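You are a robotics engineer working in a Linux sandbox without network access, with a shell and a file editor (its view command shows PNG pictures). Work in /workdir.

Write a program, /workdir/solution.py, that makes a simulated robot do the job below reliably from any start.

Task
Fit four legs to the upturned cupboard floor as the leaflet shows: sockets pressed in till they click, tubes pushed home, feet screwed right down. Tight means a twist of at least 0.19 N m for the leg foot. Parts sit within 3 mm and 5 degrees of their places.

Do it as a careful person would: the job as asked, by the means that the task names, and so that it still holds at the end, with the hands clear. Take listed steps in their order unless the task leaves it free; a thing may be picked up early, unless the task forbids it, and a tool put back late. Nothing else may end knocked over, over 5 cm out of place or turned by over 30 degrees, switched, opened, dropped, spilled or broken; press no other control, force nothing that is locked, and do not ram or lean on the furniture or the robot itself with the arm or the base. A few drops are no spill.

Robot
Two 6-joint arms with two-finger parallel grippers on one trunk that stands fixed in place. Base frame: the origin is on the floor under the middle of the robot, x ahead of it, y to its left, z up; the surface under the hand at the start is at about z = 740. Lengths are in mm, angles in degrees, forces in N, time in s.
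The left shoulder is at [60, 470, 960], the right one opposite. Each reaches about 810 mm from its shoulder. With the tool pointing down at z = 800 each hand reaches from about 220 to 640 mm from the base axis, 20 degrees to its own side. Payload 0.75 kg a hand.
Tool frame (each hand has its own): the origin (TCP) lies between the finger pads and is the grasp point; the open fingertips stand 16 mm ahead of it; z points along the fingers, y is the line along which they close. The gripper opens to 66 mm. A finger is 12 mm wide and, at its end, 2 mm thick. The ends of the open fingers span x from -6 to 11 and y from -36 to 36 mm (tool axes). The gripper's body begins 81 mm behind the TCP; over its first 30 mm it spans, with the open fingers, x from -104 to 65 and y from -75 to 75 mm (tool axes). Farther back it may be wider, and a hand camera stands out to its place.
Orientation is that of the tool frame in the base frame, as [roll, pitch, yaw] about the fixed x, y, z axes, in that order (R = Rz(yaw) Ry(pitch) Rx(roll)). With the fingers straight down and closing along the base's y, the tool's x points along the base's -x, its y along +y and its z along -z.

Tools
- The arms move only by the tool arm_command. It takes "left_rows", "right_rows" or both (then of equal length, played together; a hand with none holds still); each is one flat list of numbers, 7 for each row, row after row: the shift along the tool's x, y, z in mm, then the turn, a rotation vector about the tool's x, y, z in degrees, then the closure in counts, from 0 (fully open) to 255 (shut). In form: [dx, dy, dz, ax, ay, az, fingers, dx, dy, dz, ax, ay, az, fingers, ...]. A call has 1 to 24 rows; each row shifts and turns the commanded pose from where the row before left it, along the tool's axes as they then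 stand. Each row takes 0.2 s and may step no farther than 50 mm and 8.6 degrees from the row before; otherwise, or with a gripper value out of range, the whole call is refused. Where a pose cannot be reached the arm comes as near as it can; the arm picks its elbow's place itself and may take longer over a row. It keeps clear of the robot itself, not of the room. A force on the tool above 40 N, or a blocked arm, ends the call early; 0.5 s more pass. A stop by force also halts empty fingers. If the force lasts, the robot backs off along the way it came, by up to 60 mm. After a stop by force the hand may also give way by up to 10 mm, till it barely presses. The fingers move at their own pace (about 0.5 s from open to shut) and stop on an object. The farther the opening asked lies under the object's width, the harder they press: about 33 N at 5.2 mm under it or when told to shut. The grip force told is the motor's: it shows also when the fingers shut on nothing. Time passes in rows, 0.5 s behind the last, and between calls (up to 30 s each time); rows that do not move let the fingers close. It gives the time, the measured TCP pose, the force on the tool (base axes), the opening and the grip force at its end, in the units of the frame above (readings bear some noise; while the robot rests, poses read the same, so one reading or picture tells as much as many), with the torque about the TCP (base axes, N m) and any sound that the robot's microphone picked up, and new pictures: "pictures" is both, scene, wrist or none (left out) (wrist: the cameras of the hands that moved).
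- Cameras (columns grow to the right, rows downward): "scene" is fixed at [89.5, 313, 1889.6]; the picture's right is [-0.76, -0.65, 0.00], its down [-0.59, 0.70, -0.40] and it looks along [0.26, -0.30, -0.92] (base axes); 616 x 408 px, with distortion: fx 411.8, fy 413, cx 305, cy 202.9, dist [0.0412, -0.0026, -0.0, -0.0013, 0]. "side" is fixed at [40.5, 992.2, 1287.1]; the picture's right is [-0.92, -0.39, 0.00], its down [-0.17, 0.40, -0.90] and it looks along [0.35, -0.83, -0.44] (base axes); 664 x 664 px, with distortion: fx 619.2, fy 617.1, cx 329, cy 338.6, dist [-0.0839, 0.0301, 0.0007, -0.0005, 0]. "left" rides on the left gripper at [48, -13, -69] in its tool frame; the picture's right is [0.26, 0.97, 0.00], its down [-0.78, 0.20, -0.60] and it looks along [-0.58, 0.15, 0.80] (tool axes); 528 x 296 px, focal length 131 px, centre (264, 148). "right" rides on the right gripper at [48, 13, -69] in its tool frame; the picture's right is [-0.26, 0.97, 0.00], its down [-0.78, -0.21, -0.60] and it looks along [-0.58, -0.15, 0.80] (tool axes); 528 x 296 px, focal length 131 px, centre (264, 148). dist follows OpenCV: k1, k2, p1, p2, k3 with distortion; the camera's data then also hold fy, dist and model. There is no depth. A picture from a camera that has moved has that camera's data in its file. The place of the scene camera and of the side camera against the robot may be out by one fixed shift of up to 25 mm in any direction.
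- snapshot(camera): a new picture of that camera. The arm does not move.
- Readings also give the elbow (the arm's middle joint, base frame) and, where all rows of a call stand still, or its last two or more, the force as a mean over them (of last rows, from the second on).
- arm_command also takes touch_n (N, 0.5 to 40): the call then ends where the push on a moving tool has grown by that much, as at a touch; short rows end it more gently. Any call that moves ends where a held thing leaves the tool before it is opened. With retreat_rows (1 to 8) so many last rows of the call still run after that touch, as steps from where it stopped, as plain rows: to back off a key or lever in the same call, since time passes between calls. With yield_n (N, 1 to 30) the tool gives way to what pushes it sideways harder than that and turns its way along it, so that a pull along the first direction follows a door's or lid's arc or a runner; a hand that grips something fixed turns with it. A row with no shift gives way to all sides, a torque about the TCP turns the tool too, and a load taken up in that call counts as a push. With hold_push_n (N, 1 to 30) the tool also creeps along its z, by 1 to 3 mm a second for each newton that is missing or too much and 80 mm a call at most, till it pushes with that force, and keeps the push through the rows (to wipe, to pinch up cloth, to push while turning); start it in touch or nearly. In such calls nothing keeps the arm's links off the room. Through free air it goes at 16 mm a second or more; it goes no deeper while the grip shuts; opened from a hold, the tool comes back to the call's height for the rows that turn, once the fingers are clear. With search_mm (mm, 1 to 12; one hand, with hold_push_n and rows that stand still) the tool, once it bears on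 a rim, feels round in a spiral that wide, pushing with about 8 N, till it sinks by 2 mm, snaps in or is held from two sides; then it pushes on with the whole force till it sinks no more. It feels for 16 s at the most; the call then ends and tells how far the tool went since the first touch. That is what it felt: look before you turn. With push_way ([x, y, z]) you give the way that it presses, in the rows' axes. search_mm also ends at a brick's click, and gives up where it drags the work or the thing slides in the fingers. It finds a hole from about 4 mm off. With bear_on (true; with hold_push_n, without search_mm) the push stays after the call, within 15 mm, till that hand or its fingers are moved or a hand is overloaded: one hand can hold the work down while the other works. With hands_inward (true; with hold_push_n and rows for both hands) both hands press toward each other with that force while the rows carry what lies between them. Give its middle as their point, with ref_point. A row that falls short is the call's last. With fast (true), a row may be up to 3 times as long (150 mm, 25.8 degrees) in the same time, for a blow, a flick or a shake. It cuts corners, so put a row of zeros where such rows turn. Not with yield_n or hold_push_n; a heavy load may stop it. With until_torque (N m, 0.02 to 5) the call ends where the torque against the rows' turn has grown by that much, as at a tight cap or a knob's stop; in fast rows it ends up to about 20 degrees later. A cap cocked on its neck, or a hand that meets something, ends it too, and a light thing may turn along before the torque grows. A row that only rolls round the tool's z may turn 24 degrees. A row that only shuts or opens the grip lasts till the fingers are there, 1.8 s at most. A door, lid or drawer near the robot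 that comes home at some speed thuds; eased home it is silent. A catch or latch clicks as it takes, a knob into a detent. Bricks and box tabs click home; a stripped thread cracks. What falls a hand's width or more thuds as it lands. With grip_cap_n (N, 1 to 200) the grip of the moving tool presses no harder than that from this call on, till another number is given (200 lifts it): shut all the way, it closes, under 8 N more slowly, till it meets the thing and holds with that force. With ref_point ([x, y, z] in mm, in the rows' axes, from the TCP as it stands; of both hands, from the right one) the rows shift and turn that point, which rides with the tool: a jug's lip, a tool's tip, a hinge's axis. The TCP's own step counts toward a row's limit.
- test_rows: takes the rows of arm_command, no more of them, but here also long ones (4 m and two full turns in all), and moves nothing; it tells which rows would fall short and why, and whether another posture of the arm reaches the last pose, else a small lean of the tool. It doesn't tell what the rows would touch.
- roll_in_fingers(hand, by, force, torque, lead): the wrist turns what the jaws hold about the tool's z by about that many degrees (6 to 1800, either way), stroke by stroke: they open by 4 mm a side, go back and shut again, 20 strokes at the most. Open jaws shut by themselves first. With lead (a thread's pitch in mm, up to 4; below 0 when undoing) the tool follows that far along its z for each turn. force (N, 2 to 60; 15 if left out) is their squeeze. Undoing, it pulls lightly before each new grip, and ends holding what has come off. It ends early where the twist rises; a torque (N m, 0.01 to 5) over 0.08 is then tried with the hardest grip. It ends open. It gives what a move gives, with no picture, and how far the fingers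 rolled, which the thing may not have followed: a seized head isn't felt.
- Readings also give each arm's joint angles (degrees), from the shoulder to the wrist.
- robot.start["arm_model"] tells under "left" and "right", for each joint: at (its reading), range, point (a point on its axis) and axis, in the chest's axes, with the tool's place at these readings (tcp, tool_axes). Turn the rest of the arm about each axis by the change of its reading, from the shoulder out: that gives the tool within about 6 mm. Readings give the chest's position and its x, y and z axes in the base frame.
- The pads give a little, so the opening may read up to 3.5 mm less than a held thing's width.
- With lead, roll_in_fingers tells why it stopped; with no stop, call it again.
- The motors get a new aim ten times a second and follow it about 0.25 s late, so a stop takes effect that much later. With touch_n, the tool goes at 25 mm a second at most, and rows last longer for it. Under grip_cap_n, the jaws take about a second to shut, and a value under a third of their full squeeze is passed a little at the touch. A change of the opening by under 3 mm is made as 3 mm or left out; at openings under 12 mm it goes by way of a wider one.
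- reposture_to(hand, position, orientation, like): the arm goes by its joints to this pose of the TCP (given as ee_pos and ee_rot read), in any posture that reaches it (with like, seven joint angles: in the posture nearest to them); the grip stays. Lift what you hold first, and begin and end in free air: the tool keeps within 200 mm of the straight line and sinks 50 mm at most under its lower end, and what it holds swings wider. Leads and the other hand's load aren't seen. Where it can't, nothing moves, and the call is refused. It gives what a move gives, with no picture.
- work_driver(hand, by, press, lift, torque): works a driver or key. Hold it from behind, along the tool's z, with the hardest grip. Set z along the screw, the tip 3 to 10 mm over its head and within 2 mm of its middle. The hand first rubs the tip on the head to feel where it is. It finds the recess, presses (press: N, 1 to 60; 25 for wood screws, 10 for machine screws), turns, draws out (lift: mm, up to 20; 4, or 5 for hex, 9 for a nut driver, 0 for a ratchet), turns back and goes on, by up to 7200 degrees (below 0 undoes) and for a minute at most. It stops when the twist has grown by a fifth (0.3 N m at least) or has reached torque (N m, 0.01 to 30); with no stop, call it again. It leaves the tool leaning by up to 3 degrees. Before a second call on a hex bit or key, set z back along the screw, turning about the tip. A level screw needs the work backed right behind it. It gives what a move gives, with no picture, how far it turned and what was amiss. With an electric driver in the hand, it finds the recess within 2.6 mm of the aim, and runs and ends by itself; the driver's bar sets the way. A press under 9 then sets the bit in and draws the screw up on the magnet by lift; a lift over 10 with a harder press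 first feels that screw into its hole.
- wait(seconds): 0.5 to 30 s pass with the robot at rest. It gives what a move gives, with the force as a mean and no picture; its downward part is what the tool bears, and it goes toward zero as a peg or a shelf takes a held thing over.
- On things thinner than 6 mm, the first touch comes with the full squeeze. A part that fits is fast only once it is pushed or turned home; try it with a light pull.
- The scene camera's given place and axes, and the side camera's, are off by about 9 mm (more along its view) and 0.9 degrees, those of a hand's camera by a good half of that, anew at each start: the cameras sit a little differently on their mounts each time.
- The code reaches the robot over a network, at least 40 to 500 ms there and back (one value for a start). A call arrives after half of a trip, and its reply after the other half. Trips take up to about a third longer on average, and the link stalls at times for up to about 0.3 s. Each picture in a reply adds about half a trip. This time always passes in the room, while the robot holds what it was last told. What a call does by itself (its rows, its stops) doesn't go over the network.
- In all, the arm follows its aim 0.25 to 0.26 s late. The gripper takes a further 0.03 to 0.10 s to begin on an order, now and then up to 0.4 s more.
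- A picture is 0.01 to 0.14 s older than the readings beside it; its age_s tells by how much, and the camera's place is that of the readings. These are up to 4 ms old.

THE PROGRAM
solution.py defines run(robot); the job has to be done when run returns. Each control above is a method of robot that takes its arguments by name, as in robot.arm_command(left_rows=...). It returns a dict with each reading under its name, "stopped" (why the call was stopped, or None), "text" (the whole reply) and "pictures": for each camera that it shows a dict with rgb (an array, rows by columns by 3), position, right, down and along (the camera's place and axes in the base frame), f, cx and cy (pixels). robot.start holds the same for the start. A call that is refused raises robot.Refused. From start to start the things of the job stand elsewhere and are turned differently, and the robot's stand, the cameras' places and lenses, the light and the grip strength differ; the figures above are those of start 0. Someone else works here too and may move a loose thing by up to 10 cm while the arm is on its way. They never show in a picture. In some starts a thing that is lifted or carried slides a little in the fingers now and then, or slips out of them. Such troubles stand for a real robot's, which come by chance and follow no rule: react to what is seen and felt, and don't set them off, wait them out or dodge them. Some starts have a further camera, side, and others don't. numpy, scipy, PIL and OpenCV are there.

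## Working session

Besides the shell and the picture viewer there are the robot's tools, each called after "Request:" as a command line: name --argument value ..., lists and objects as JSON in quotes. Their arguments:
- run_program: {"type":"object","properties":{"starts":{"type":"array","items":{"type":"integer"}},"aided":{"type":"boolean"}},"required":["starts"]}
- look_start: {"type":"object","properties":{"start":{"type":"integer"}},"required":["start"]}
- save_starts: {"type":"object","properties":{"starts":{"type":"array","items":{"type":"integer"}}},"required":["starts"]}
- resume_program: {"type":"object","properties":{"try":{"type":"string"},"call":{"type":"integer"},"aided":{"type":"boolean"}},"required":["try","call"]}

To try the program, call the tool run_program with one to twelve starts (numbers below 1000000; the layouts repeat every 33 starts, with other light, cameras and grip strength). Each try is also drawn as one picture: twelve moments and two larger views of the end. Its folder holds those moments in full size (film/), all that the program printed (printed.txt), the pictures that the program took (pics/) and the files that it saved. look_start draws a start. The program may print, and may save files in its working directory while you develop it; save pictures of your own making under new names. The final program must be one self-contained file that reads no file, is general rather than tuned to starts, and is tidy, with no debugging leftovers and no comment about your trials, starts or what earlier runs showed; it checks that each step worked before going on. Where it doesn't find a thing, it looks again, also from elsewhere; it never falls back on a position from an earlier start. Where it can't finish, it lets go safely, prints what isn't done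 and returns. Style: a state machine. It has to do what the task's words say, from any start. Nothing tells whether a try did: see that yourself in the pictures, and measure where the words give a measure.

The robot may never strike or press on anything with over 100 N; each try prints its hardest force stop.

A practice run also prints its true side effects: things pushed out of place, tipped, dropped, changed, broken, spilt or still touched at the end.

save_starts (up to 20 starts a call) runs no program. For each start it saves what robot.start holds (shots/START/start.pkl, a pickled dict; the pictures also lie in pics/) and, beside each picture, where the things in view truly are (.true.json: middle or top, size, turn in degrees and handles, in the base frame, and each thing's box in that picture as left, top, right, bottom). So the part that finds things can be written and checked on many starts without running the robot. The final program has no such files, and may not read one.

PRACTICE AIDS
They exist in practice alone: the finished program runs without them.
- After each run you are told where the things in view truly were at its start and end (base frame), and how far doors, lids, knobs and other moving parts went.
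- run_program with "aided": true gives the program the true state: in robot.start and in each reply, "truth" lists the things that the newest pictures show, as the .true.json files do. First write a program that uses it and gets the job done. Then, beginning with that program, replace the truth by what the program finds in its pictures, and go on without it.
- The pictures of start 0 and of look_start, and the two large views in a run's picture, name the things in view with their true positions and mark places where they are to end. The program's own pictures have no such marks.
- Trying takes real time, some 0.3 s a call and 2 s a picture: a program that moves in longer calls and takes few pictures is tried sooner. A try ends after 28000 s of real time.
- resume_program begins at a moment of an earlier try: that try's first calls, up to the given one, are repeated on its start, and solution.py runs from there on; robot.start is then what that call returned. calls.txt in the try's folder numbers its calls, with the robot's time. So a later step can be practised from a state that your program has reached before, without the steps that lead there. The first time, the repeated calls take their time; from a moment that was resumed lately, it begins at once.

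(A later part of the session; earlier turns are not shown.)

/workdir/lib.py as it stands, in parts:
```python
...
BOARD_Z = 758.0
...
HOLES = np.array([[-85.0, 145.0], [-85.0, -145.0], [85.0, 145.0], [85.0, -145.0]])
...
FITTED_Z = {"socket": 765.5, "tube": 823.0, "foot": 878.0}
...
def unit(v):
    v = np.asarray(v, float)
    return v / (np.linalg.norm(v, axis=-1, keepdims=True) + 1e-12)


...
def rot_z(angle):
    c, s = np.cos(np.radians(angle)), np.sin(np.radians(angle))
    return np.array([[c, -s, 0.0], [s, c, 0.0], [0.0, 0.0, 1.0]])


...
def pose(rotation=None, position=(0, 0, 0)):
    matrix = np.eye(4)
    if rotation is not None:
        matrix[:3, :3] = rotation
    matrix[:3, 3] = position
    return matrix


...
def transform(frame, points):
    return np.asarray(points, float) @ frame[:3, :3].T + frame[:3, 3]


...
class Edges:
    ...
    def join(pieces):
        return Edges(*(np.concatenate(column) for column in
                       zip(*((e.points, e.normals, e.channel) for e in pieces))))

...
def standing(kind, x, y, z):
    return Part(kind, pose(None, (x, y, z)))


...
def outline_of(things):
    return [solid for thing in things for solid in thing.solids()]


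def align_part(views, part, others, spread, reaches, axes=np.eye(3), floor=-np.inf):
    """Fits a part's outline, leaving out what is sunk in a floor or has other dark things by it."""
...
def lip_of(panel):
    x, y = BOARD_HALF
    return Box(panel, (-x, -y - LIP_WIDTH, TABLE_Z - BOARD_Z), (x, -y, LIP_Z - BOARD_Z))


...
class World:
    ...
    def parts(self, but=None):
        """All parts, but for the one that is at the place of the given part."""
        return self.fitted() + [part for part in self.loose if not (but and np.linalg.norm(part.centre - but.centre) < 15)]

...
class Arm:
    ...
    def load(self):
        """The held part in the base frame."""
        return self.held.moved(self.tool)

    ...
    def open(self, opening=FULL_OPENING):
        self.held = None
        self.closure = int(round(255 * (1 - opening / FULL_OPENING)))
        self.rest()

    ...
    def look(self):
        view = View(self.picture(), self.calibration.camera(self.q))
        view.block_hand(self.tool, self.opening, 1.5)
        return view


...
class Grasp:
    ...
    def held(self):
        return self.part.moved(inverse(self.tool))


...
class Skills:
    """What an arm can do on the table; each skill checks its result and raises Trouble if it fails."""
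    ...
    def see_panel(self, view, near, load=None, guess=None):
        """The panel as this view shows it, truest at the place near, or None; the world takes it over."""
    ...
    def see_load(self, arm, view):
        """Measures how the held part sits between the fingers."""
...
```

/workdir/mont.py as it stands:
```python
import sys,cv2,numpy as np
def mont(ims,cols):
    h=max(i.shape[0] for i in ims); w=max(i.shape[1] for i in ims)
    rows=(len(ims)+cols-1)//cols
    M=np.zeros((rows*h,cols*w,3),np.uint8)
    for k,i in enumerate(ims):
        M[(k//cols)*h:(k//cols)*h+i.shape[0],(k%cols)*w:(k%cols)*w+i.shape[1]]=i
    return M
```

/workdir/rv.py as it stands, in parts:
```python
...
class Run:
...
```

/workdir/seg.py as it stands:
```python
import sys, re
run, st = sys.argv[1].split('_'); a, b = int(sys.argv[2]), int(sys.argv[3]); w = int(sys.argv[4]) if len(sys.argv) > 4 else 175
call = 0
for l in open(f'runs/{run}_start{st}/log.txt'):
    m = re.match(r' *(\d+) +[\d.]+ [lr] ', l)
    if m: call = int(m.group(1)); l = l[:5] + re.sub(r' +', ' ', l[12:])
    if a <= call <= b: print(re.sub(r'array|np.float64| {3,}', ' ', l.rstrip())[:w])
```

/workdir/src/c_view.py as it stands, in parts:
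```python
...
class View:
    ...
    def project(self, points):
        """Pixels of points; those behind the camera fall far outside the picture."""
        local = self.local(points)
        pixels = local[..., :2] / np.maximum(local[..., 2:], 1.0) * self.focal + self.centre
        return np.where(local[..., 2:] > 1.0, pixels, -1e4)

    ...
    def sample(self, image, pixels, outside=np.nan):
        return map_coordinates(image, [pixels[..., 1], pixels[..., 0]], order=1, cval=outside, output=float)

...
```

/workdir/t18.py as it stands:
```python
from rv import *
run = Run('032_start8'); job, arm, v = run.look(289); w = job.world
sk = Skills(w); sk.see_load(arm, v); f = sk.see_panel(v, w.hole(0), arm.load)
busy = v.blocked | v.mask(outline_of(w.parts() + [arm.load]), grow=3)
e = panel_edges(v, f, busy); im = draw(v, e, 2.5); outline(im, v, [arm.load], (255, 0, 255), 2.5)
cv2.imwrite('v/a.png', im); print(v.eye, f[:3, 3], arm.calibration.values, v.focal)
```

View /workdir/v/a.png

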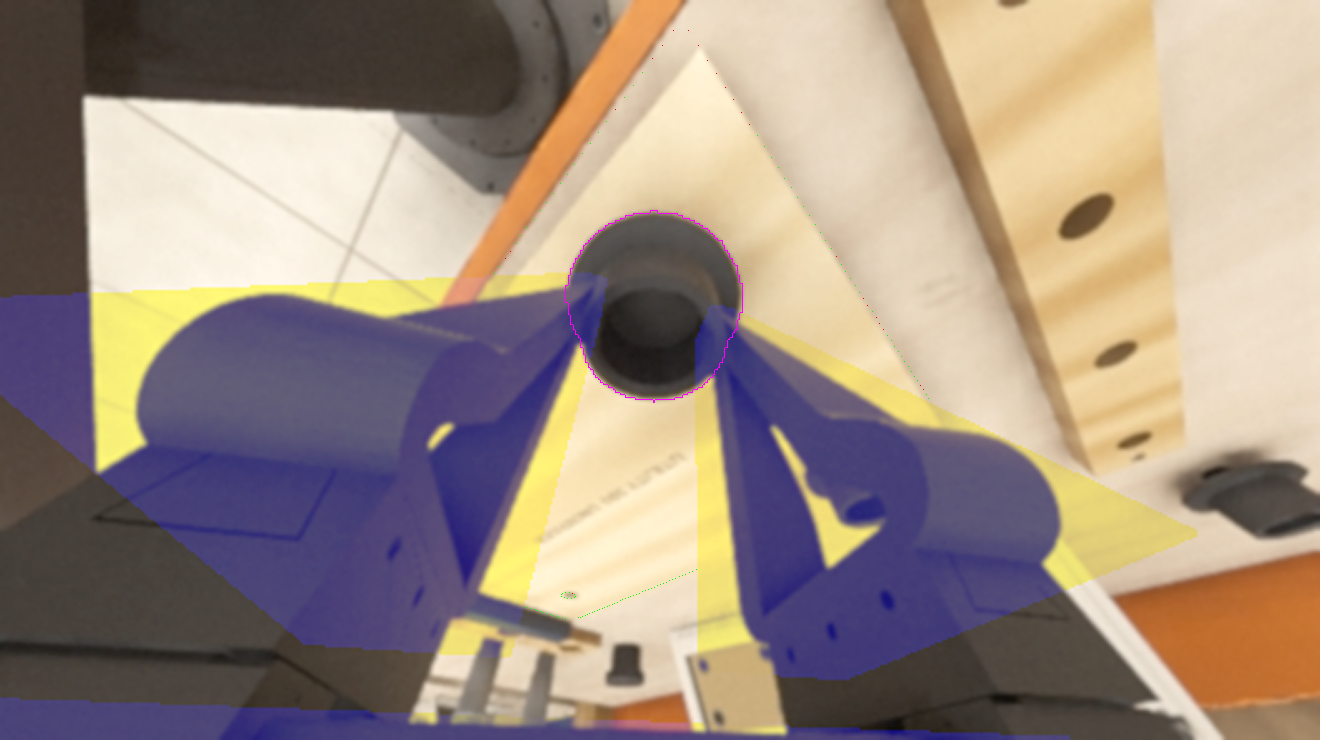

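```bash
cd /workdir && sed -n '1,94p' src/c_view.py; cat t17.py; cat >> t18.py <<'EOF'
P = v.project(e.points)
for k in (45, 50, 55, 58):
    p = transform(f, (-130, -188 + 6.5 * k, 0)); q = v.project(p[None])[0]; n = unit(v.project((p + (0.1, 0, 0))[None])[0] - q)
    line = q + n * np.arange(-8, 14, 1.5)[:, None]
    print(k, q.round())
    for c in range(3): print('  ', np.round(np.exp(v.sample(v.log[..., c], line))))
EOF
python3 t18.py
```

```text
# ---------------------------------------------------------------------------------------------
# Pictures
# ---------------------------------------------------------------------------------------------

RED, YELLOW = 0, 1

# A blurred edge is steepest this many pixels towards its darker side.
BLUR_BIAS = 0.3


def camera_pose(picture):
    """The camera's pose as the robot gives it."""
    left, _, right = np.linalg.svd(np.array([picture[k] for k in ("right", "down", "along")], float).T)
    return pose(left @ right, picture["position"])


def yellowness(rgb, bright):
    """A measure that is higher on the board than on the table, the floor or the table's orange rim."""
    warm, yellow = np.log(rgb[..., 0] / rgb[..., 1]), np.log(rgb[..., 1] / rgb[..., 2])
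    orange = np.maximum(warm - np.median(warm[bright]) - 0.05, 0)
    background = np.percentile(yellow[bright & (orange == 0)], 85) - 0.16
    weight = np.minimum(orange / 0.25, 1) ** 2
    return (1 - weight) * (yellow - 1.5 * orange) + weight * background


class View:
    """A picture without distortion, with the pose of its camera and its colour cues."""

    def __init__(self, picture, camera):
        self.camera = camera
        self.focal = np.array([picture["f"], picture.get("fy", picture["f"])])
        self.centre = np.array([picture["cx"], picture["cy"]]) - 0.5
        rgb = np.asarray(picture["rgb"], np.float32)
        self.size = rgb.shape[:2]
        self.blocked = np.zeros(self.size, np.uint8)
        if picture.get("dist") is not None:
            matrix = np.array([[self.focal[0], 0, self.centre[0]], [0, self.focal[1], self.centre[1]], [0, 0, 1]])
            lens = np.array(picture["dist"], float)
            rgb = cv2.undistort(rgb, matrix, lens)
            self.blocked[cv2.undistort(np.ones(self.size, np.float32), matrix, lens) < 0.99] = 1
        self.rgb = cv2.GaussianBlur(rgb, (0, 0), 0.6) + 4.0
        self.log = np.log(self.rgb + 4.0)
        red = self.rgb[..., 0] / np.percentile(self.rgb[..., 0], 85)
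        self.channels = [red, 3.0 * yellowness(self.rgb, red > 0.7)]

    @property
    def eye(self):
        return self.camera[:3, 3]

    def local(self, points):
        return (np.asarray(points, float) - self.eye) @ self.camera[:3, :3]

    def project(self, points):
        """Pixels of points; those behind the camera fall far outside the picture."""
        local = self.local(points)
        pixels = local[..., :2] / np.maximum(local[..., 2:], 1.0) * self.focal + self.centre
        return np.where(local[..., 2:] > 1.0, pixels, -1e4)

    def rays(self, pixels):
        flat = (pixels - self.centre) / self.focal
        return np.concatenate([flat, np.ones_like(flat[..., :1])], -1) @ self.camera[:3, :3].T

    def sample(self, image, pixels, outside=np.nan):
        return map_coordinates(image, [pixels[..., 1], pixels[..., 0]], order=1, cval=outside, output=float)

    def cues(self, edges, pixels):
        """For each outline point, the values of its own channel at the pixels given for it."""
        values = np.zeros(pixels.shape[:-1])
        for index, image in enumerate(self.channels):
            values[edges.channel == index] = self.sample(image, pixels[edges.channel == index])
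        return values

    def paint(self, mask, corners, value=1):
        """Fills the outline of a convex solid, as far as it lies in front of the camera."""
        local = self.local(corners)
        front, back = local[local[:, 2] > 3.0], local[local[:, 2] <= 3.0]
        if not len(front):
            return mask
        if len(back):
            a, b = np.repeat(front, len(back), 0), np.tile(back, (len(front), 1))
            front = np.vstack([front, a + (b - a) * ((a[:, 2] - 3.0) / (a[:, 2] - b[:, 2]))[:, None]])
        pixels = front[:, :2] / front[:, 2:] * self.focal + self.centre
        cv2.fillConvexPoly(mask, cv2.convexHull(np.round(pixels * 8).astype(np.int32)), value, cv2.LINE_8, 3)
        return mask

    def mask(self, solids, grow=0):
        """Where the solids are in the picture, grown by some pixels."""
        mask = np.zeros(self.size, np.uint8)
        for corners in solids:
            self.paint(mask, corners)
        return cv2.dilate(mask, np.ones((2 * grow + 1,) * 2, np.uint8)) if grow else mask

from rv import *
import sys, collections
np.set_printoptions(precision=1, suppress=True)
rng = np.random.default_rng(0)
def true_panel(l):
    t = [t for t in (l['truth'] or []) if 'panel' in t['name']]
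    return t and pose(rot_z(t[0]['yaw'] + 90), (*t[0]['centre'][:2], BOARD_Z)) @ pose(None, (0, 11, 0))
data = []
for name in sys.argv[1:]:
    r = Run(name); ls = [l for l in r.looks if l['tag'] in ('aim_at_seat', 'see_foot') and len(true_panel(l))]
    for l in ls:
        job, arm, v = r.look(l['call']); w = job.world
        busy = v.blocked | v.mask(outline_of(w.parts() + ([arm.load] if arm.held else [])), grow=3)
        hole = w.hole(job.hole)
        def fits(start):
            out = []
            for x, y in itertools.product((0, -10, 10), repeat=2):
                f = align([v], lambda vv, fr: panel_edges(vv, fr, busy), shifted(start, (x, y, 0)), hole, (0.4, 0.4, 2, 8, 8, 2), (7, 5, 3, 2, 2))
                d = transform(f.frame, (*HOLES[job.hole], 0)) - transform(start, (*HOLES[job.hole], 0))
                out.append((panel_support(v, f.frame, busy), f.share, np.linalg.norm(d), transform(f.frame, (*HOLES[job.hole], 0))))
            return max(out, key=lambda o: o[0] - 0.01 * o[2])
        tp = transform(true_panel(l), (*HOLES[job.hole], 0))
        a = fits(w.panel); b = fits(shifted(w.panel, 45 * heading(rng.uniform(0, 360))))
        data.append((name, l['call'], l['tag'], arm.side, job.hole, arm.held.kind if arm.held else '-', a, b, tp))
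groups = collections.defaultdict(list)
for d in data: groups[d[0], d[3], d[4]].append(d[6][3] - d[8])
ok = 0
for d in data:
    ref = np.median(groups[d[0], d[3], d[4]], 0); ea, eb = d[6][3] - d[8] - ref, d[7][3] - d[8] - ref
    if d[6][0] < 0.65 or np.linalg.norm(ea[:2]) > 2.5 or (d[7][0] > 0.4 and np.linalg.norm(eb[:2]) > 3):
        print(*d[:6], 'sup %.2f sh %.2f' % d[6][:2], ea, '| far: sup %.2f sh %.2f' % d[7][:2], eb)
    else: ok += 1
print(ok, 'of', len(data), 'fine')
[287.08 150.04 887.89] [403.05 -30.58 760.11] [ 0.04 -0.03 -0.4  -0.36  2.27  0.68  0.04  0.03 -1.76 -0.19  0.    0.01 -0.13  1.59 -8.58] [131.4 131.4]
45 [200. 105.]
   [230. 226. 222. 219. 201. 180. 200. 212. 213. 213. 219. 241. 250. 251. 252.]
   [136. 134. 131. 128. 119. 121. 166. 188. 190. 188. 195. 217. 226. 226. 228.]
   [ 65.  64.  64.  65.  65.  81. 136. 160. 161. 160. 163. 178. 183. 183. 184.]
50 [219.  80.]
   [227. 223. 222. 213. 185. 184. 208. 211. 208. 205. 205. 213. 232. 238. 238.]
   [132. 129. 127. 124. 113. 138. 179. 186. 184. 181. 179. 188. 208. 214. 214.]
   [ 59.  58.  59.  62.  65. 103. 150. 158. 154. 152. 150. 154. 166. 169. 168.]
55 [243.  47.]
   [233. 229. 222. 195. 177. 202. 214. 213. 213. 211. 207. 205. 210. 231. 249.]
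   [138. 134. 131. 117. 121. 166. 187. 188. 187. 185. 180. 179. 185. 208. 226.]
   [ 64.  61.  63.  62.  81. 135. 158. 158. 157. 154. 150. 148. 150. 168. 183.]
58 [261.  23.]
   [231. 230. 214. 174. 179. 209. 215. 215. 215. 214. 212. 212. 212. 217. 241.]
   [140. 140. 131. 110. 136. 181. 190. 191. 191. 189. 187. 186. 187. 193. 219.]
   [ 69.  71.  71.  66. 103. 152. 161. 161. 160. 159. 157. 156. 156. 159. 181.]
```

```bash
cd /workdir && cat > fs.py <<'EOF'
"""Per FIT: kind, hole, looks, stirs, shoves, believed end height, seen board height."""
import re, glob, sys, numpy as np
for f in sorted(glob.glob('runs/%s_start*/log.txt' % sys.argv[1])):
    out = []; cur = None; pick = ''
    for l in open(f):
        if l.startswith('==='):
            if cur: out.append(cur); cur = None
            if 'PICK' in l: pick = l
            if 'FIT' in l:
                m = re.search(r'(left|right) (\w+)\(.*hole (\d)', pick)
                cur = dict(n='%s%s%s' % (m.group(2)[0], m.group(3), m.group(1)[0]) if m else '???', looks=0, stir=0, shove=0, z=0, pz=0, hz=0, bad='', call=l.split()[3])
        elif cur:
            cur['looks'] += 'look<see_target' in l; cur['stir'] += ' stir<' in l; cur['shove'] += ' shove<' in l
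            if '!!!' in l: cur['bad'] = '!'
            m = re.search(r'see_panel.*?\[(.*?)\]', l)
            if m: cur['pz'] = float(m.group(1).split(',')[2])
            m = re.search(r'see_load.*?\[(.*?)\]', l)
            if m: cur['hz'] = float(m.group(1).split(',')[2])
            m = re.search(r'relax<let_go +P +\S+ +\S+ +(\S+)', l)
            if m: cur['z'] = float(m.group(1)) - cur['hz'] - dict(s=765.5, t=823, f=890.5)[cur['n'][0]]
    print(f[5:-8], ' '.join('%s%s:%d%s%s(%.1f/%.1f)' % (c['n'], c['bad'], c['looks'], 's' * min(c['stir'], 3), 'h' * min(c['shove'], 3), c['z'], c['pz'] - 758) for c in out))
EOF
python3 fs.py 032
```

```text
032_start0 s2l:2(-0.3/1.7) s0l:2(0.0/0.6) s3r:3(-2.2/0.2) s1r:2(-1.2/-0.3) t3r:2(-1.2/-2.9) t1r:2(-4.5/-0.3) t2l:2(-1.5/0.5) t0l:2(-1.0/1.6) f2l:2(-1.4/1.1) f3r:2(-0.5/-2.7)
032_start18 s2l:2(-0.8/-0.8) s0l:2(-3.2/-0.3) s1r:2(0.1/0.2) s3r:5ss(0.5/1.3) t1r:2(-0.8/-0.3) t3r:2s(-1.2/-1.1) t0l:2(-4.5/0.5) t2l:2(-3.1/0.1) f1r:2(-0.9/-0.3) f2l:2(-0.6/3.7) f0l:2(-3.4/0.6) f3r:2(-0.9/7.1)
032_start19 s2l:2(-0.2/0.2) s0l:2(-1.9/-1.1) s1l:2s(-1.1/-1.0) s3r:3s(-0.7/-3.4) t1r:2(-5.0/-1.6) t3r:2(-2.8/-2.0) t2l:3s(-2.4/-0.5) t0l:2(-3.1/-0.7) f2l:2(-0.6/0.2) f1r:2(-3.5/-1.8) f3r:2(-0.8/-2.2)
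032_start28 s2l:2(0.1/1.5) s0l:2(0.1/0.2) s1r:3s(-1.0/-0.6) s3r:2(-1.1/-1.1) t3r:2s(-3.6/-1.3) t1r:2(-2.7/-1.0) t0l:2(-1.4/1.4) t2l:8sss(-2.5/0.3) f3r:2(-2.9/-0.2)
032_start8 s2l:3s(0.3/2.0) s0l!:8shhh(0.0/2.3) s0l:2(-0.7/-0.1) s1r:2(-0.4/-1.2) s3r:4s(-0.7/0.5) t3r:2(-2.3/-1.5) t1r:2(-2.8/0.0)
032_start9 s0l:2(-2.2/-0.3) s2l:2(-1.0/0.0) s1r:3(-0.4/-0.6) s3r:2(-1.6/-1.4) t1r:2(-1.8/-0.2) t3r:2(-1.9/-1.5) t0l:2(-2.3/-0.6) t2l:3s(-3.0/-0.6)
```

```bash
cd /workdir && sed -n 1,52p src/a_geometry.py; cat t1.py | head -40; cat ed.py
```

```text
"""Fits four legs (socket, tube, foot) to an upturned cupboard floor with two soft arms.

The scene camera maps the table, the hand cameras calibrate the arms on the panel and guide
every grasp and insertion, and a state machine works through the steps of the leaflet.
Lengths are in mm, angles in degrees, forces in N; poses are 4 x 4 matrices in the base frame.
"""
import collections
import contextlib
import enum
import functools
import itertools
from dataclasses import dataclass, field, replace

import cv2
import numpy as np
from scipy.ndimage import map_coordinates
from scipy.optimize import least_squares
from scipy.spatial.transform import Rotation

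# ---------------------------------------------------------------------------------------------
# Sizes of the things
# ---------------------------------------------------------------------------------------------

TABLE_Z = 740.0
BOARD_Z = 758.0
LIP_Z = 776.0
RACK_Z = 756.0

# The panel's frame has its origin in the middle of the board's top, with the lip towards -y.
BOARD_HALF = np.array([130.0, 200.0])
LIP_WIDTH = 22.0
HOLE_RADIUS = 7.0
HOLES = np.array([[-85.0, 145.0], [-85.0, -145.0], [85.0, 145.0], [85.0, -145.0]])

# Each part is a stack of cylinders (radius, from, to) along its axis, from its middle.
SHAPES = {
    "socket": np.array([[7.0, -20.5, -7.5], [29.0, -7.5, -2.5], [20.0, -2.5, 20.5]]),
    "tube": np.array([[15.0, -60.0, -37.0], [17.0, -37.0, 60.0]]),
    "foot": np.array([[21.5, -20.5, 10.5], [28.0, 10.5, 20.5]]),
}
KINDS = ("socket", "tube", "foot")
FITTED_Z = {"socket": 765.5, "tube": 823.0, "foot": 878.0}

UP = np.array([0.0, 0.0, 1.0])


# ---------------------------------------------------------------------------------------------
# Geometry
# ---------------------------------------------------------------------------------------------

def unit(v):
    v = np.asarray(v, float)
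from lib import *
import pickle,time
from mont import mont
np.set_printoptions(precision=2,suppress=True,linewidth=200)
def toolpose(r,h): return pose(Rotation.from_euler('xyz',r[h+'_ee_rot'],degrees=True).as_matrix(),r[h+'_ee_pos'])
def draw(view,E,sc=1.5):
    im=np.clip(view.rgb[...,::-1],0,255).astype(np.uint8); im=(255*(im/255.)**.75).astype(np.uint8); im[view.blocked>0,0]=120
    im=cv2.resize(im,None,fx=sc,fy=sc,interpolation=cv2.INTER_CUBIC)
    if E is not None and len(E.points):
        st,ok=find_steps(view,E,2); u=view.project(E.points); ok&=np.linalg.norm(st-u,axis=1)<1
        for p,o in zip(u,ok): im[int(np.clip((p[1]+.5)*sc,0,im.shape[0]-1)),int(np.clip((p[0]+.5)*sc,0,im.shape[1]-1))]=(0,255,0) if o else (0,0,255)
    return im
if __name__=='__main__':
  ims=[]; OUT={}
  for st in (3,4,8,9,12,15):
    s,L=pickle.load(open('runs/024_start%d/log.pkl'%st,'rb')); T=s['truth']; T=T if isinstance(T,list) else T['things']
    c=[t for t in T if 'panel' in t['name']][0]['centre']; P=flat_pose(c[0],c[1]+11,758,0)
    l=[l for l in L if l and l[1]=='scene'][0]; p=l[4]['pictures']['scene']; v=View(p,camera_pose(p)); t0=time.time()
    G=search_panel(v,flat_pose(450,0,758,0),300,30); t1=time.time()
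    f=align([v],lambda v,F:panel_edges(v,F,v.blocked),G,G[:3,3],[1,1,5,20,20,15],(4,3,2,2))
    print(st,'scene',G[:3,3]-P[:3,3],yaw_of(G),f.frame[:3,3]-P[:3,3],to_rotvec(f.frame[:3,:3]),f.found,'%.2f'%f.share,'%.2f %.2f'%(t1-t0,time.time()-t1))
    for h in ('left','right'):
        o=[]
        for i,l in enumerate([l for l in L if l and l[1]=='cal' and l[0]==h]):
            p=l[4]['pictures'][h]; v=View(p,camera_pose(p)); v.block_hand(toolpose(l[4],h),66,5)
            G=search_panel(v,P,50,9); piv=v.eye*[1,1,0]+[0,0,758]
            f=align([v],lambda v,F:panel_edges(v,F,v.blocked),G,piv,[4,4,4,15,15,10],(10,8,6,4,3,2,2))
            o.append('%d/%.2f'%(f.found,f.share)); OUT[st,h,i]=(f,piv,l[4],P)
            if f.share<.7 or (i==0 and st==3): ims.append(draw(v,panel_edges(v,f.frame,v.blocked),1)); cv2.putText(ims[-1],'%d %s %d'%(st,h,i),(5,20),0,.7,(0,255,0),2)
        print('  ',h,o)
  cv2.imwrite('v/a.png',mont(ims[:15],3)); pickle.dump(OUT,open('calfits.pkl','wb'))
def sub(path, old, new, count=1):
    path='/workdir/src/'+path; s=open(path).read(); assert old in s, (path, old[:60]); open(path,'w').write(s.replace(old,new,count))
def between(path, a, b, new):
    path='/workdir/src/'+path; s=open(path).read(); i=s.index(a); j=s.index(b,i+1) if b else len(s); open(path,'w').write(s[:i]+new+s[j:])
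```

```bash
cd /workdir && cat > t19.py <<'EOF'
from rv import *
import lib
def true_panel(l):
    t = [t for t in (l['truth'] or []) if 'panel' in t['name']]
    return pose(rot_z(t[0]['yaw'] + 90), (*t[0]['centre'][:2], BOARD_Z)) @ pose(None, (0, 11, 0)) if t else None
def cases(names, tags=('see_target',)):
    for name in names:
        r = Run(name)
        for l in r.looks:
            if l['tag'] in tags and true_panel(l) is not None:
                job, arm, v = r.look(l['call'])
                yield name, l, job, arm, v
def true_load(l, arm):
    c = [t for t in l['truth'] if arm.held.kind in t['name']]
    t = min(c, key=lambda t: np.linalg.norm(np.array(t['centre']) - arm.load.centre), default=None)
    return None if t is None or np.linalg.norm(np.array(t['centre']) - arm.load.centre) > 30 else np.array(t['centre'], float)
if __name__ == '__main__':
    data = []
    for name, l, job, arm, v in cases(['032_start%d' % s for s in (0, 8, 9, 18, 19, 28)]):
        sk = Skills(job.world); sk.see_load(arm, v); tl = true_load(l, arm)
        if tl is None: continue
        arm.robot = None
        data.append((name, l, job.world, job.hole, arm, v, tl, true_panel(l)))
    print(len(data), data[0][1]['truth'][0]); pickle.dump(data, open('/tmp/targets.pkl', 'wb'))
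EOF
time python3 t19.py
```

```text
146 {'name': 'leg tube', 'centre': [370.0, -288.0, 800.0], 'size': [34.0, 34.0, 120.0], 'yaw': -32.0, 'tilt': 0, 'foot_top_z': [740.0, 860.0]}
real	0m7.588s
user	0m4.709s
sys	0m2.872s
```

```bash
cd /workdir && cat > t20.py <<'EOF'
from t19 import *
import collections
data = pickle.load(open('/tmp/targets.pkl', 'rb'))
def mark(w, view, hole, load, zs=0.5):
    place = w.hole(hole, FITTED_Z['socket'])
    others = outline_of([p for p in w.parts() if np.linalg.norm(p.centre - place) > 1] + [load, lip_of(w.panel)])
    fits = [align_part([view], standing('socket', *(place + (x, y, 0))), others, (0.3, 0.3, 0.3, 6, 6, zs), (5, 3, 2, 2), floor=BOARD_Z) for x, y in ((0, 0), (6, 6), (6, -6), (-6, 6), (-6, -6))]
    return max(fits, key=lambda f: f.found * f.share)
res = collections.defaultdict(list)
for name, l, w, hole, arm, v, tl, tp in data:
    kind = arm.held.kind; th = transform(tp, (*HOLES[hole], 0))
    s = [np.array(t['centre']) for t in l['truth'] if 'socket' in t['name'] and np.linalg.norm(np.array(t['centre']) - th) < 12]
    if kind != 'socket' and s: th = s[0]
    ref = (th - tl + arm.load.centre)[:2]
    w = copy.deepcopy(w) if 0 else w; p0 = w.panel
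    f = Skills(w).see_panel(v, w.hole(hole), arm.load)
    e = None if f is None else transform(f, (*HOLES[hole], 0))[:2] - ref
    if f is not None: res[kind, 'edges'].append(e)
    if kind != 'socket':
        w.panel = p0; m = mark(w, v, hole, arm.load); em = m.frame[:2, 3] - ref; res[kind, 'mark'].append(em)
        if np.linalg.norm(em) > 1.8 or m.share < 0.8: print(name[4:], l['call'], kind, arm.side, hole, 'edges', e, 'mark', em, m.found, '%.2f' % m.share)
for k, e in res.items():
    n = np.linalg.norm(e, axis=1); print(k, len(n), 'median %.2f p90 %.2f max %.2f' % (np.median(n), np.percentile(n, 90), n.max()))
EOF
time python3 t20.py
```

```text
start18 837 foot left 2 edges [2.67 0.36] mark [ 1.87 -0.73] 58 1.00
start18 1103 foot left 0 edges [-0.41 -1.18] mark [ 1.3  -1.89] 52 1.00
start28 516 tube left 2 edges [1.35 3.23] mark [0.04 1.81] 52 1.00
start28 532 tube left 2 edges [2.25 3.14] mark [0.54 1.78] 50 1.00
start28 545 tube left 2 edges [3.01 4.08] mark [1.45 2.64] 44 1.00
start28 562 tube left 2 edges [2.86 3.98] mark [1.33 2.49] 45 1.00
start28 578 tube left 2 edges [3.04 4.89] mark [1.51 3.39] 48 1.00
start28 592 tube left 2 edges [2.92 3.42] mark [1.13 1.78] 45 1.00
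('socket', 'edges') 62 median 1.40 p90 6.31 max 9.73
('tube', 'edges') 60 median 2.07 p90 6.04 max 9.16
('tube', 'mark') 60 median 0.75 p90 1.73 max 3.72
('foot', 'edges') 20 median 1.73 p90 2.57 max 2.71
('foot', 'mark') 20 median 0.90 p90 1.72 max 2.29
real	0m24.107s
user	0m23.491s
sys	0m0.679s
```

```bash
cd /workdir && python3 - <<'EOF'
import re
call = 0; p = None
for l in open('runs/032_start18/log.txt'):
    m = re.match(r' *(\d+) +[\d.]+ ([lr]) ', l)
    if m: call = int(m.group(1))
    if 'TRUE' in l:
        k = [x for x in re.findall(r'(\w+)\((\d+),(-?\d+),([\d.]+) t(\d+)', l) if x[0] in ('sock', 'tube', 'foot') and abs(int(x[1]) - 480) < 25 and abs(int(x[2]) - 165) < 20]
        key = tuple((x[0], x[3]) for x in k)
        if k and key != p and call > 800: print(call, k); p = key
EOF
ls runs/032_start18 | head; tail -5 runs/032_start18/printed.txt | cut -c1-200
```

```text
837 [('tube', '472', '171', '823.0', '0'), ('foot', '468', '173', '929.5', '1'), ('sock', '471', '171', '765.5', '0')]
840 [('tube', '472', '171', '823.0', '0'), ('foot', '473', '172', '914.0', '1'), ('sock', '471', '171', '765.5', '0')]
858 [('tube', '472', '171', '823.0', '1'), ('foot', '472', '171', '890.0', '1'), ('sock', '471', '171', '766.0', '1')]
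876 [('tube', '472', '171', '823.0', '0'), ('foot', '471', '171', '886.5', '0'), ('sock', '471', '171', '765.5', '0')]
893 [('tube', '471', '171', '823.0', '0'), ('foot', '471', '171', '883.5', '0'), ('sock', '471', '171', '765.5', '0')]
912 [('tube', '472', '171', '823.0', '0'), ('foot', '472', '171', '879.5', '0'), ('sock', '471', '171', '765.5', '0')]
928 [('tube', '471', '171', '823.0', '0'), ('foot', '471', '171', '878.5', '0'), ('sock', '471', '171', '765.5', '0')]
calls.txt
dev.pkl
film
film.png
log.txt
pics
printed.txt
solution.py
t1410 #767 SCREW: the fingers did not get down around the foot
Not sure: the foot of leg 3 may not be tight
Not sure: the foot of leg 1 may not be tight
t2677 #1453 SCREW: the fingers did not get down around the foot
end t2677 calls 1453 legs [3, 3, 3, 3]
```

```bash
cd /workdir && grep -n 'TRUE' runs/032_start18/log.txt | grep -E '\((4[67].),(1[67].),' | tail -4 | cut -c1-200; python3 thr.py 032 | grep -A4 start18 | cut -c1-330; grep -n '=== ' runs/032_start18/log.txt | tail -32 | awk '{printf "%s %s %s; ", $2, $4, $6}'; ls runs/032_start18/film
```

```text
1374:       TRUE tube(471,171,823.0 t0 y34) foot(471,171,878.5 t0 y-162) sock(471,171,765.5 t0 y-57) pane(390,13,758.0 t0 y-88)
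1403:       TRUE tube(471,171,823.0 t0 y-70) foot(471,171,878.5 t0 y94) sock(471,171,765.5 t0 y-58) pane(390,13,758.0 t0 y-88)
1426:       TRUE tube(472,171,823.0 t0 y-25) foot(472,171,878.5 t0 y139) sock(471,171,765.5 t0 y-58) pane(390,13,758.0 t0 y-88)
1456:       TRUE tube(471,171,823.0 t0 y-129) foot(471,171,878.5 t0 y35) sock(471,171,765.5 t0 y-59) pane(390,13,758.0 t0 y-88)
runs/032_start18/log.txt
   r 890.0/0 [14] 886.5/51 [14] 883.5/101 [12] 879.5/151 ! 879.5/151 [16] 878.5/22 [33] T
   l 890.0/0 [13] 886.5/53 [13] 883.5/104 [14] 879.5/155 [12] 878.5/23 [31] F 878.5/14 [17] 878.5/14 [32] F 878.5/13 [18] 878.5/13 [34] F 878.5/13 [15] 878.5/13 [33] F 878.5/13 [17]
   l 890.0/0 [9] 886.5/54 [12] 883.5/105 [9] 879.5/158 [14] 878.5/20 [34] F 878.5/14 [14] 878.5/14 [32] F 878.5/15 [16] 878.5/14 [33] F 878.5/14 [15] 878.5/14 [34] F 878.5/14 [17]
   r 889.5/0 !
CHOOSE 1140 2098; SCREW 1140 2098; CHOOSE 1157 2132; SCREW 1157 2132; CHOOSE 1176 2169; SCREW 1176 2169; CHOOSE 1195 2206; SCREW 1195 2206; CHOOSE 1219 2250; SCREW 1219 2250; CHOOSE 1239 2287; SCREW 1239 2287; CHOOSE 1264 2331; SCREW 1264 2331; CHOOSE 1285 2369; SCREW 1285 2369; CHOOSE 1309 2413; SCREW 1309 2413; CHOOSE 1327 2447; SCREW 1327 2447; CHOOSE 1350 2489; SCREW 1350 2489; CHOOSE 1369 2524; SLIDE 1369 2524; CHOOSE 1384 2562; PICK 1384 2562; SET_DOWN 1399 2589; CHOOSE 1410 2607; PICK 1410 2607; FIT 1426 2631; CHOOSE 1444 2663; SCREW 1444 2663; 00_0s.png
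01_60s.png
02_157s.png
03_253s.png
04_389s.png
05_601s.png
06_917s.png
07_1130s.png
08_1392s.png
09_1715s.png
10_2342s.png
11_2677s.png
```

View /workdir/runs/032_start18/film/11_2677s.png

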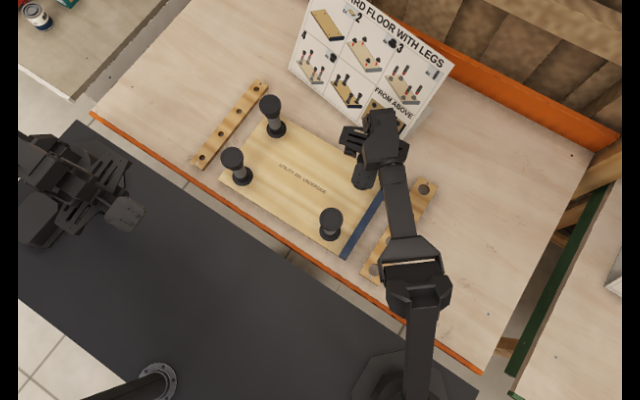

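```bash
cd /workdir && python3 seg.py 032_18 1410 1455 170 | grep -v 'look<\|see_panel' | cut -c1-170 | tail -42
```

```text
1419 r advance<advance_to P 563.6 -400.0 799.5 z -0.2 -0.2 q6 -6 F -0.3 -1.5 2.5 M 0.12 e [ 0.1 -0.5 -0.1 0.3 -0.3 -0.2] g 65.9
1420 r advance<advance_to P 564.1 -399.7 792.0 z -0.1 -0.2 q6 -6 F -0.5 -1.0 3.3 M 0.09 e [ 0.1 -0.6 -0.0 0.3 -0.3 -0.3] g 65.9
1421 r advance<advance_to P 564.5 -399.5 784.7 z -0.1 -0.1 q6 -6 F -0.9 -0.6 2.4 M 0.09 e [ 0.1 -0.6 0.1 0.2 -0.4 -0.2] g 65.9
1422 r trim<advance_to P 562.0 -399.5 783.0 z -0.5 -0.1 q6 -6 F 3.1 0.4 1.2 M 0.03 e [ 0.1 -0.6 -0.2 0.1 0.3 -0.3] g 65.9
1423 r advance<advance_to P 561.0 -399.6 777.5 z -0.9 -0.1 q6 -6 F -7.1 -1.0 2.7 M 0.00 e [ 0.1 -0.7 -0.1 0.1 -0.7 -0.3] g 65.9
1424 r trim<advance_to P 563.1 -399.9 777.3 z -0.3 -0.3 q6 -6 F -3.0 -0.6 2.3 M 0.02 e [ 0.1 -0.6 -0.2 0.0 -0.5 -0.1] g 65.9
1425 r rest<shut P 563.1 -399.8 776.3 z -0.4 -0.3 q6 -6 F -6.2 -1.2 1.8 M 0.01 e [ 0.0 -0.8 -0.0 0.0 -0.5 -0.1] g 53.8
1426 r advance<pick P 564.9 -399.8 806.2 z -0.2 -0.4 q6 -6 F 1.3 -0.2 -5.3 M 0.01 e [ 0.0 -2.2 -0.6 0.2 -0.2 -0.2] g 53.6
=== FIT call 1426 t 2631
1427 r travel<go P 495.5 -118.1 941.7 z 0.6 -1.0 q6 -101 F -11.9 -9.5 -2.9 M -0.11 e [ 0.2 -0.4 -1.5 -0.0 0.2 -0.3] g 53.6
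 TRUE tube(480,-123,823.0 t0 y15) foot(483,-127,927.0 t1 y27) sock(479,-123,765.5 t0 y-58) pane(392,9,758.0 t0 y-89)
 see_load 0.0s ( ([-0.4, -0.2, 14.8]),  ([1.1, 0.0]), 'foot(495.6,-117.9,926.9 t0.4)', 'share 1.00')
1429 r hook<settle P 495.7 -113.9 930.6 z 1.0 -0.5 q6 -101 F 3.0 1.6 3.1 M 0.07 e [ 0.3 -0.6 -0.1 -0.0 -0.1 0.5] g 53.6
 TRUE tube(480,-123,823.0 t0 y15) foot(483,-122,916.0 t1 y28) sock(479,-123,765.5 t0 y-58) pane(392,9,758.0 t0 y-89)
 see_load 0.0s ( ([-0.2, -0.3, 14.5]),  ([0.4, 0.1]), 'foot(495.9,-113.7,915.8 t0.8)', 'share 1.00')
1431 r trim<settle P 492.6 -116.0 927.7 z -0.0 -1.4 q6 -101 F -5.9 -5.5 -0.7 M 0.06 e [ 0.2 -0.9 -0.1 -0.1 -0.3 0.2] g 53.6
1432 r trim<settle P 494.3 -114.8 927.6 z 0.5 -1.0 q6 -101 F -2.9 -3.1 0.3 M 0.06 e [ 0.2 -0.9 -0.2 -0.2 -0.2 0.1] g 53.6
1433 r advance<advance_to P 495.3 -114.3 927.4 z 0.8 -0.9 q6 -101 F 2.1 1.4 1.9 M 0.05 e [ 0.2 -0.9 0.3 -0.2 -0.4 0.3] g 53.6
1434 r trim<advance_to P 494.0 -115.4 926.0 z 0.5 -1.1 q6 -101 F 3.4 2.3 2.2 M 0.04 e [ 0.2 -0.8 -0.1 -0.2 0.2 0.3] g 53.6
1435 r advance<advance_to P 494.9 -114.9 921.1 z 0.6 -1.1 q6 -101 F 4.9 4.0 3.4 M 0.07 e [ 0.2 -1.0 0.1 -0.2 -0.1 0.2] g 53.6
1436 r advance<advance_to P 494.6 -115.1 917.3 z 0.7 -1.0 q6 -101 F 4.5 2.6 1.8 M 0.09 e [ 0.2 -0.8 -0.3 -0.2 0.1 0.3] g 53.6
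1437 r advance<advance_to P 494.1 -115.3 912.6 z 0.6 -1.1 q6 -101 F 5.3 3.2 2.4 M 0.07 e [ 0.2 -0.7 -0.5 -0.2 0.2 0.2] g 53.6
1438 r advance<advance_to P 494.5 -115.1 910.5 z 0.7 -1.0 q6 -101 F 4.1 2.2 2.3 M 0.06 e [ 0.2 -0.7 -0.1 -0.2 -0.0 0.2] g 53.6
1439 r advance<advance_to P 493.9 -115.6 906.9 z 0.6 -1.1 q6 -101 F 1.5 1.3 2.4 M 0.10 e [ 0.2 -0.6 -0.5 -0.2 0.1 0.2] g 53.6
1440 r advance<advance_to P 492.8 -115.4 904.1 z 0.3 -1.4 q6 -101 F -4.9 -4.2 0.4 M 0.06 e [ 0.1 -0.9 -0.3 -0.2 -0.3 0.2] g 53.6
1441 r press<start_foot P 492.8 -115.5 903.7 z 0.4 -1.3 q6 -101 F 5.8 4.5 15.3 M 0.05 e [ 0.2 0.6 0.2 -0.1 0.0 0.1] g 53.6
1442 r relax<let_go P 492.5 -115.6 904.1 z 0.3 -1.5 q6 -101 F -7.4 -5.9 -3.6 M -0.07 e [-0.1 -1.6 -0.4 -0.1 -0.4 -0.2] g 53.6
1443 r rest<open P 492.7 -115.7 904.2 z 0.4 -1.6 q6 -101 F -1.1 -1.1 -0.3 M 0.05 e [-0.1 -1.6 -0.4 0.0 -0.4 -0.2] g 65.5
1444 r advance<let_go P 493.3 -114.1 945.8 z 0.1 -1.6 q6 -101 F -1.8 -1.6 -4.0 M -0.11 e [ 0.3 -2.1 -0.5 -0.1 -0.3 -0.0] g 65.5
=== CHOOSE call 1444 t 2663
=== SCREW call 1444 t 2663
1445 r rest<open P 493.3 -114.0 946.2 z 0.1 -1.5 q6 -101 F -1.3 -1.3 -4.4 M -0.10 e [ 0.3 -2.1 -0.6 -0.2 -0.2 -0.0] g 65.5
1446 r travel<go P 491.9 -113.0 925.6 z -0.4 -0.7 q6 -96 F 10.9 10.1 1.7 M 0.09 e [-0.3 -2.1 0.7 0.2 -0.7 0.3] g 65.5
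1447 r hook<settle P 493.2 -117.5 936.5 z 0.3 0.5 q6 -96 F 0.9 0.4 2.4 M 0.09 e [ 0.3 -0.7 0.1 0.1 -0.3 0.2] g 65.5
1448 r hook<settle P 493.0 -114.8 930.7 z 0.0 0.2 q6 -96 F -4.1 -4.4 0.3 M 0.10 e [ 0.4 -0.7 -0.1 -0.1 0.0 0.4] g 65.5
 TRUE tube(479,-124,823.0 t0 y16) foot(479,-124,889.5 t0 y28) sock(479,-123,765.5 t0 y-58) pane(392,9,758.0 t0 y-89)
 see_foot 0.3s ('foot(491.9,-115.8,890.0 t0.1)', '7.4', 'share 1.00')
1450 r roll<grip_foot P 491.8 -115.3 928.5 z -0.4 -0.3 q6 -156 F -8.5 -7.0 -1.4 M -0.09 e [ 0.3 -1.0 0.1 0.1 -0.5 -0.2] g 65.5
1451 r advance<advance_to P 493.2 -114.1 924.7 z 0.0 0.0 q6 -156 F 0.7 1.5 3.2 M -0.07 e [ 0.2 -1.0 0.7 0.1 -0.6 -0.3] g 65.5
1452 r trim<advance_to P 490.0 -116.5 919.5 z -0.8 -0.6 q6 -156 F 2.5 1.9 0.9 M -0.06 e [ 0.2 -0.9 -0.3 -0.2 0.1 -0.1] g 65.5
1453 r advance<advance_to P 491.5 -115.6 916.9 z -0.3 -0.4 q6 -156 F 3.1 2.6 3.5 M -0.03 e [ 0.2 -0.8 0.2 -0.0 -0.4 -0.2] g 65.5
!!! TROUBLE the fingers did not get down around the foot
```

```bash
cd /workdir && cat > t21.py <<'EOF'
import pickle, sys, numpy as np
d = pickle.load(open('runs/%s/dev.pkl' % sys.argv[1].replace('_', '_start'), 'rb')); x, y = map(float, sys.argv[2:4]); p = None
for l in d['looks']:
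    k = [(t['name'][4:8], *t['centre'], t['tilt']) for t in l['truth'] or [] if 'leg' in t['name'] and np.hypot(t['centre'][0] - x, t['centre'][1] - y) < 20]
    key = {a[0]: a[3] for a in k}
    if k and l['call'] > int(sys.argv[4]) and (p is None or any(p.get(n, z) != z for n, z in key.items())): print(l['call'], l['tag'], k); p = {**(p or {}), **key}
print(d['looks'][-1]['call'])
EOF
python3 t21.py 032_18 471 171 900; tail -3 runs/032_start18/calls.txt | cut -c1-200
```

```text
912 see_foot [('tube', 472.0, 171.0, 823.0, 0), ('foot', 472.0, 171.0, 880.0, 0), ('sock', 471.0, 171.0, 765.0, 0)]
928 see_foot [('tube', 471.0, 171.0, 823.0, 0), ('foot', 471.0, 171.0, 878.0, 0), ('sock', 471.0, 171.0, 765.0, 0)]
1093 approach [('tube', 470.0, 173.0, 827.0, 1), ('foot', 470.0, 175.0, 882.0, 1), ('sock', 471.0, 172.0, 770.0, 1)]
1449 see_foot [('tube', 474.0, 168.0, 827.0, 1), ('foot', 474.0, 168.0, 883.0, 1), ('sock', 475.0, 167.0, 770.0, 1)]
1449
1451 2674.6 s arm_command
1452 2675.9 s arm_command
1453 2677.4 s arm_command
```

```bash
cd /workdir && python3 - <<'EOF'
import pickle, numpy as np
d = pickle.load(open('runs/032_start18/dev.pkl', 'rb'))
for l in d['looks']:
    if 1040 < l['call'] < 1100: print(l['call'], l['tag'], [(t['name'][4:8], *t['centre']) for t in l['truth'] if 'sock' in t['name'] and np.hypot(t['centre'][0] - 471, t['centre'][1] - 171) < 20])
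EOF
python3 seg.py 032_18 1066 1093 150 | grep -v 'look<\|see_panel'
```

```text
1051 see_foot [('sock', 471.0, 171.0, 765.0)]
1075 see_foot [('sock', 471.0, 171.0, 765.0)]
1093 approach [('sock', 471.0, 172.0, 770.0)]
1096 pick [('sock', 471.0, 172.0, 770.0)]
1066 l roll<twist P 482.7 182.0 891.3 z 0.4 0.0 q6 93 F -0.9 -0.5 34.6 M 0.00 e [ 0.2 3.4 1.2 0.0 0.5 -0.1] g 53.4
1067 l twist<screw P 483.4 182.2 891.4 z 0.5 -0.1 q6 153 F -3.2 0.6 33.6 M 0.07 e [ 0.1 3.4 1.3 0.1 0.6 -0.1] g 53.4
 twist 0.0s False
1068 l relax<let_go P 483.7 181.9 891.8 z 0.3 -0.2 q6 154 F 6.4 -4.8 4.2 M 0.08 e [-0.0 -1.1 -1.0 0.0 0.3 -0.3] g 53.4
1069 l rest<open P 483.8 181.5 891.0 z 0.5 -0.3 q6 153 F 2.9 -2.6 0.5 M 0.02 e [ 0.0 -1.1 -1.2 -0.1 0.7 -0.3] g 65.9
1070 l advance<let_go P 482.3 182.8 919.4 z 0.4 -0.2 q6 153 F 0.2 -1.1 -4.8 M -0.07 e [-0.0 -1.5 -2.3 -0.0 1.1 -0.3] g 65.9
=== CHOOSE call 1070 t 1971
=== SCREW call 1070 t 1971
1071 l rest<open P 482.5 182.8 919.8 z 0.4 -0.2 q6 153 F 1.3 -1.1 -4.3 M -0.03 e [-0.0 -1.5 -2.2 -0.0 1.0 -0.3] g 65.9
1072 l travel<go P 480.2 184.5 925.5 z -0.3 0.4 q6 100 F -5.6 3.6 -2.9 M -0.07 e [-0.2 -0.7 -1.8 -0.1 0.8 -0.5] g 65.9
1073 l hook<settle P 483.4 177.5 935.1 z 0.7 -0.6 q6 100 F 1.0 -1.2 2.2 M 0.11 e [ 0.2 -0.2 -1.1 0.0 1.0 -0.1] g 65.9
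1074 l hook<settle P 481.4 180.9 932.1 z -0.2 0.2 q6 100 F 0.1 -0.9 3.6 M 0.08 e [ 0.3 -0.3 -0.9 -0.1 0.6 0.0] g 65.9
 TRUE tube(471,171,823.0 t0 y-129) foot(471,171,878.5 t0 y35) sock(471,171,765.5 t0 y-59) pane(390,13,758.0 t0 y-88)
 see_foot 0.2s ('foot(481.6,181.7,876.4 t0.0)', '-5.0', 'share 0.35')
1076 l roll<grip_foot P 481.4 182.4 928.9 z -0.4 0.5 q6 -155 F 1.1 -0.4 1.5 M -0.05 e [ 0.2 -0.5 -1.2 -0.2 0.7 -0.6] g 65.9
1077 l hook<settle P 481.9 180.6 918.9 z 0.0 -0.4 q6 -156 F 3.2 -3.2 3.7 M 0.08 e [ 0.1 -0.4 -1.0 0.1 0.8 -0.2] g 65.9
1078 l advance<advance_to P 482.8 181.2 912.7 z 0.3 -0.2 q6 -156 F 1.2 -0.1 3.6 M 0.07 e [ 0.1 -0.3 -0.7 -0.1 0.5 -0.2] g 65.9
1079 l trim<advance_to P 480.2 182.4 910.2 z -0.3 -0.0 q6 -156 F -1.1 -0.3 1.8 M 0.11 e [ 0.1 -0.3 -1.3 -0.0 0.9 -0.3] g 65.9
1080 l advance<advance_to P 482.2 181.3 905.6 z -0.0 -0.2 q6 -156 F -0.6 -0.4 2.2 M 0.05 e [ 0.1 -0.4 -0.7 -0.1 0.5 -0.2] g 65.9
1081 l advance<advance_to P 482.7 181.1 899.6 z 0.1 -0.2 q6 -156 F 1.4 -1.3 3.4 M 0.11 e [ 0.1 -0.5 -0.5 -0.2 0.3 -0.2] g 65.9
1082 l advance<advance_to P 481.7 182.0 890.9 z 0.0 -0.2 q6 -156 F -0.4 -0.4 2.4 M 0.08 e [ 0.1 -0.2 -1.0 -0.1 0.7 -0.4] g 65.9
1083 l rest<shut P 482.2 182.0 890.4 z 0.0 -0.3 q6 -156 F 2.1 -1.6 5.4 M 0.02 e [ 0.0 -0.3 -1.0 0.0 0.8 -0.2] g 53.0
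1084 l press<screw P 482.2 182.3 890.5 z 0.1 -0.2 q6 -156 F -3.5 1.8 13.9 M 0.06 e [ 0.2 1.1 -0.2 0.1 0.7 -0.1] g 53.0
1085 l press<screw P 482.2 182.6 890.3 z -0.0 -0.1 q6 -156 F -0.2 -0.8 18.0 M 0.02 e [ 0.2 1.5 0.1 0.1 0.6 -0.1] g 53.0
1086 l roll<screw P 482.7 181.8 890.3 z 0.2 -0.3 q6 158 F -0.4 -1.2 17.5 M 0.07 e [ 0.2 1.5 -0.0 0.2 1.0 0.1] g 53.0
1087 l relax<let_go P 482.1 181.3 890.7 z 0.1 -0.2 q6 158 F 0.4 0.5 -1.5 M -0.05 e [-0.1 -1.1 -1.3 -0.0 0.6 -0.5] g 53.0
1088 l rest<open P 482.6 181.3 890.9 z 0.3 -0.2 q6 158 F -2.1 1.8 -1.7 M -0.02 e [-0.0 -1.0 -1.3 -0.2 0.8 -0.3] g 65.9
1089 l advance<let_go P 481.9 181.6 919.5 z 0.0 -0.0 q6 158 F 0.5 -0.8 -4.3 M -0.07 e [-0.0 -1.7 -1.8 -0.1 0.8 -0.2] g 65.9
=== CHOOSE call 1089 t 2008
=== PICK call 1089 t 2008 left foot(310.5,457.6,754.7 t0.0) pitch 0 open 66 -> hole 0
1090 l rest<open P 482.1 181.5 920.0 z 0.0 -0.0 q6 158 F 1.0 -0.4 -4.3 M -0.09 e [-0.0 -1.8 -1.7 -0.1 0.7 -0.2] g 65.9
1091 l travel<go P 336.5 443.1 925.9 z 0.3 -0.1 q6 14 F 6.4 -1.1 0.6 M -0.12 e [ 2.7 8.5 13.7 0.1 -23.1 -15.1] g 65.9
1092 l travel<go P 315.8 457.9 827.2 z 1.1 -0.2 q6 -1 F 0.0 -1.2 3.3 M -0.02 e [-0.2 -0.7 0.1 0.2 0.5 -0.8] g 65.9
 TRUE foot(303,451,760.5 t0 y19)
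 find_parts 0.3s foot(311.4,458.0,756.6 t1.1)
```

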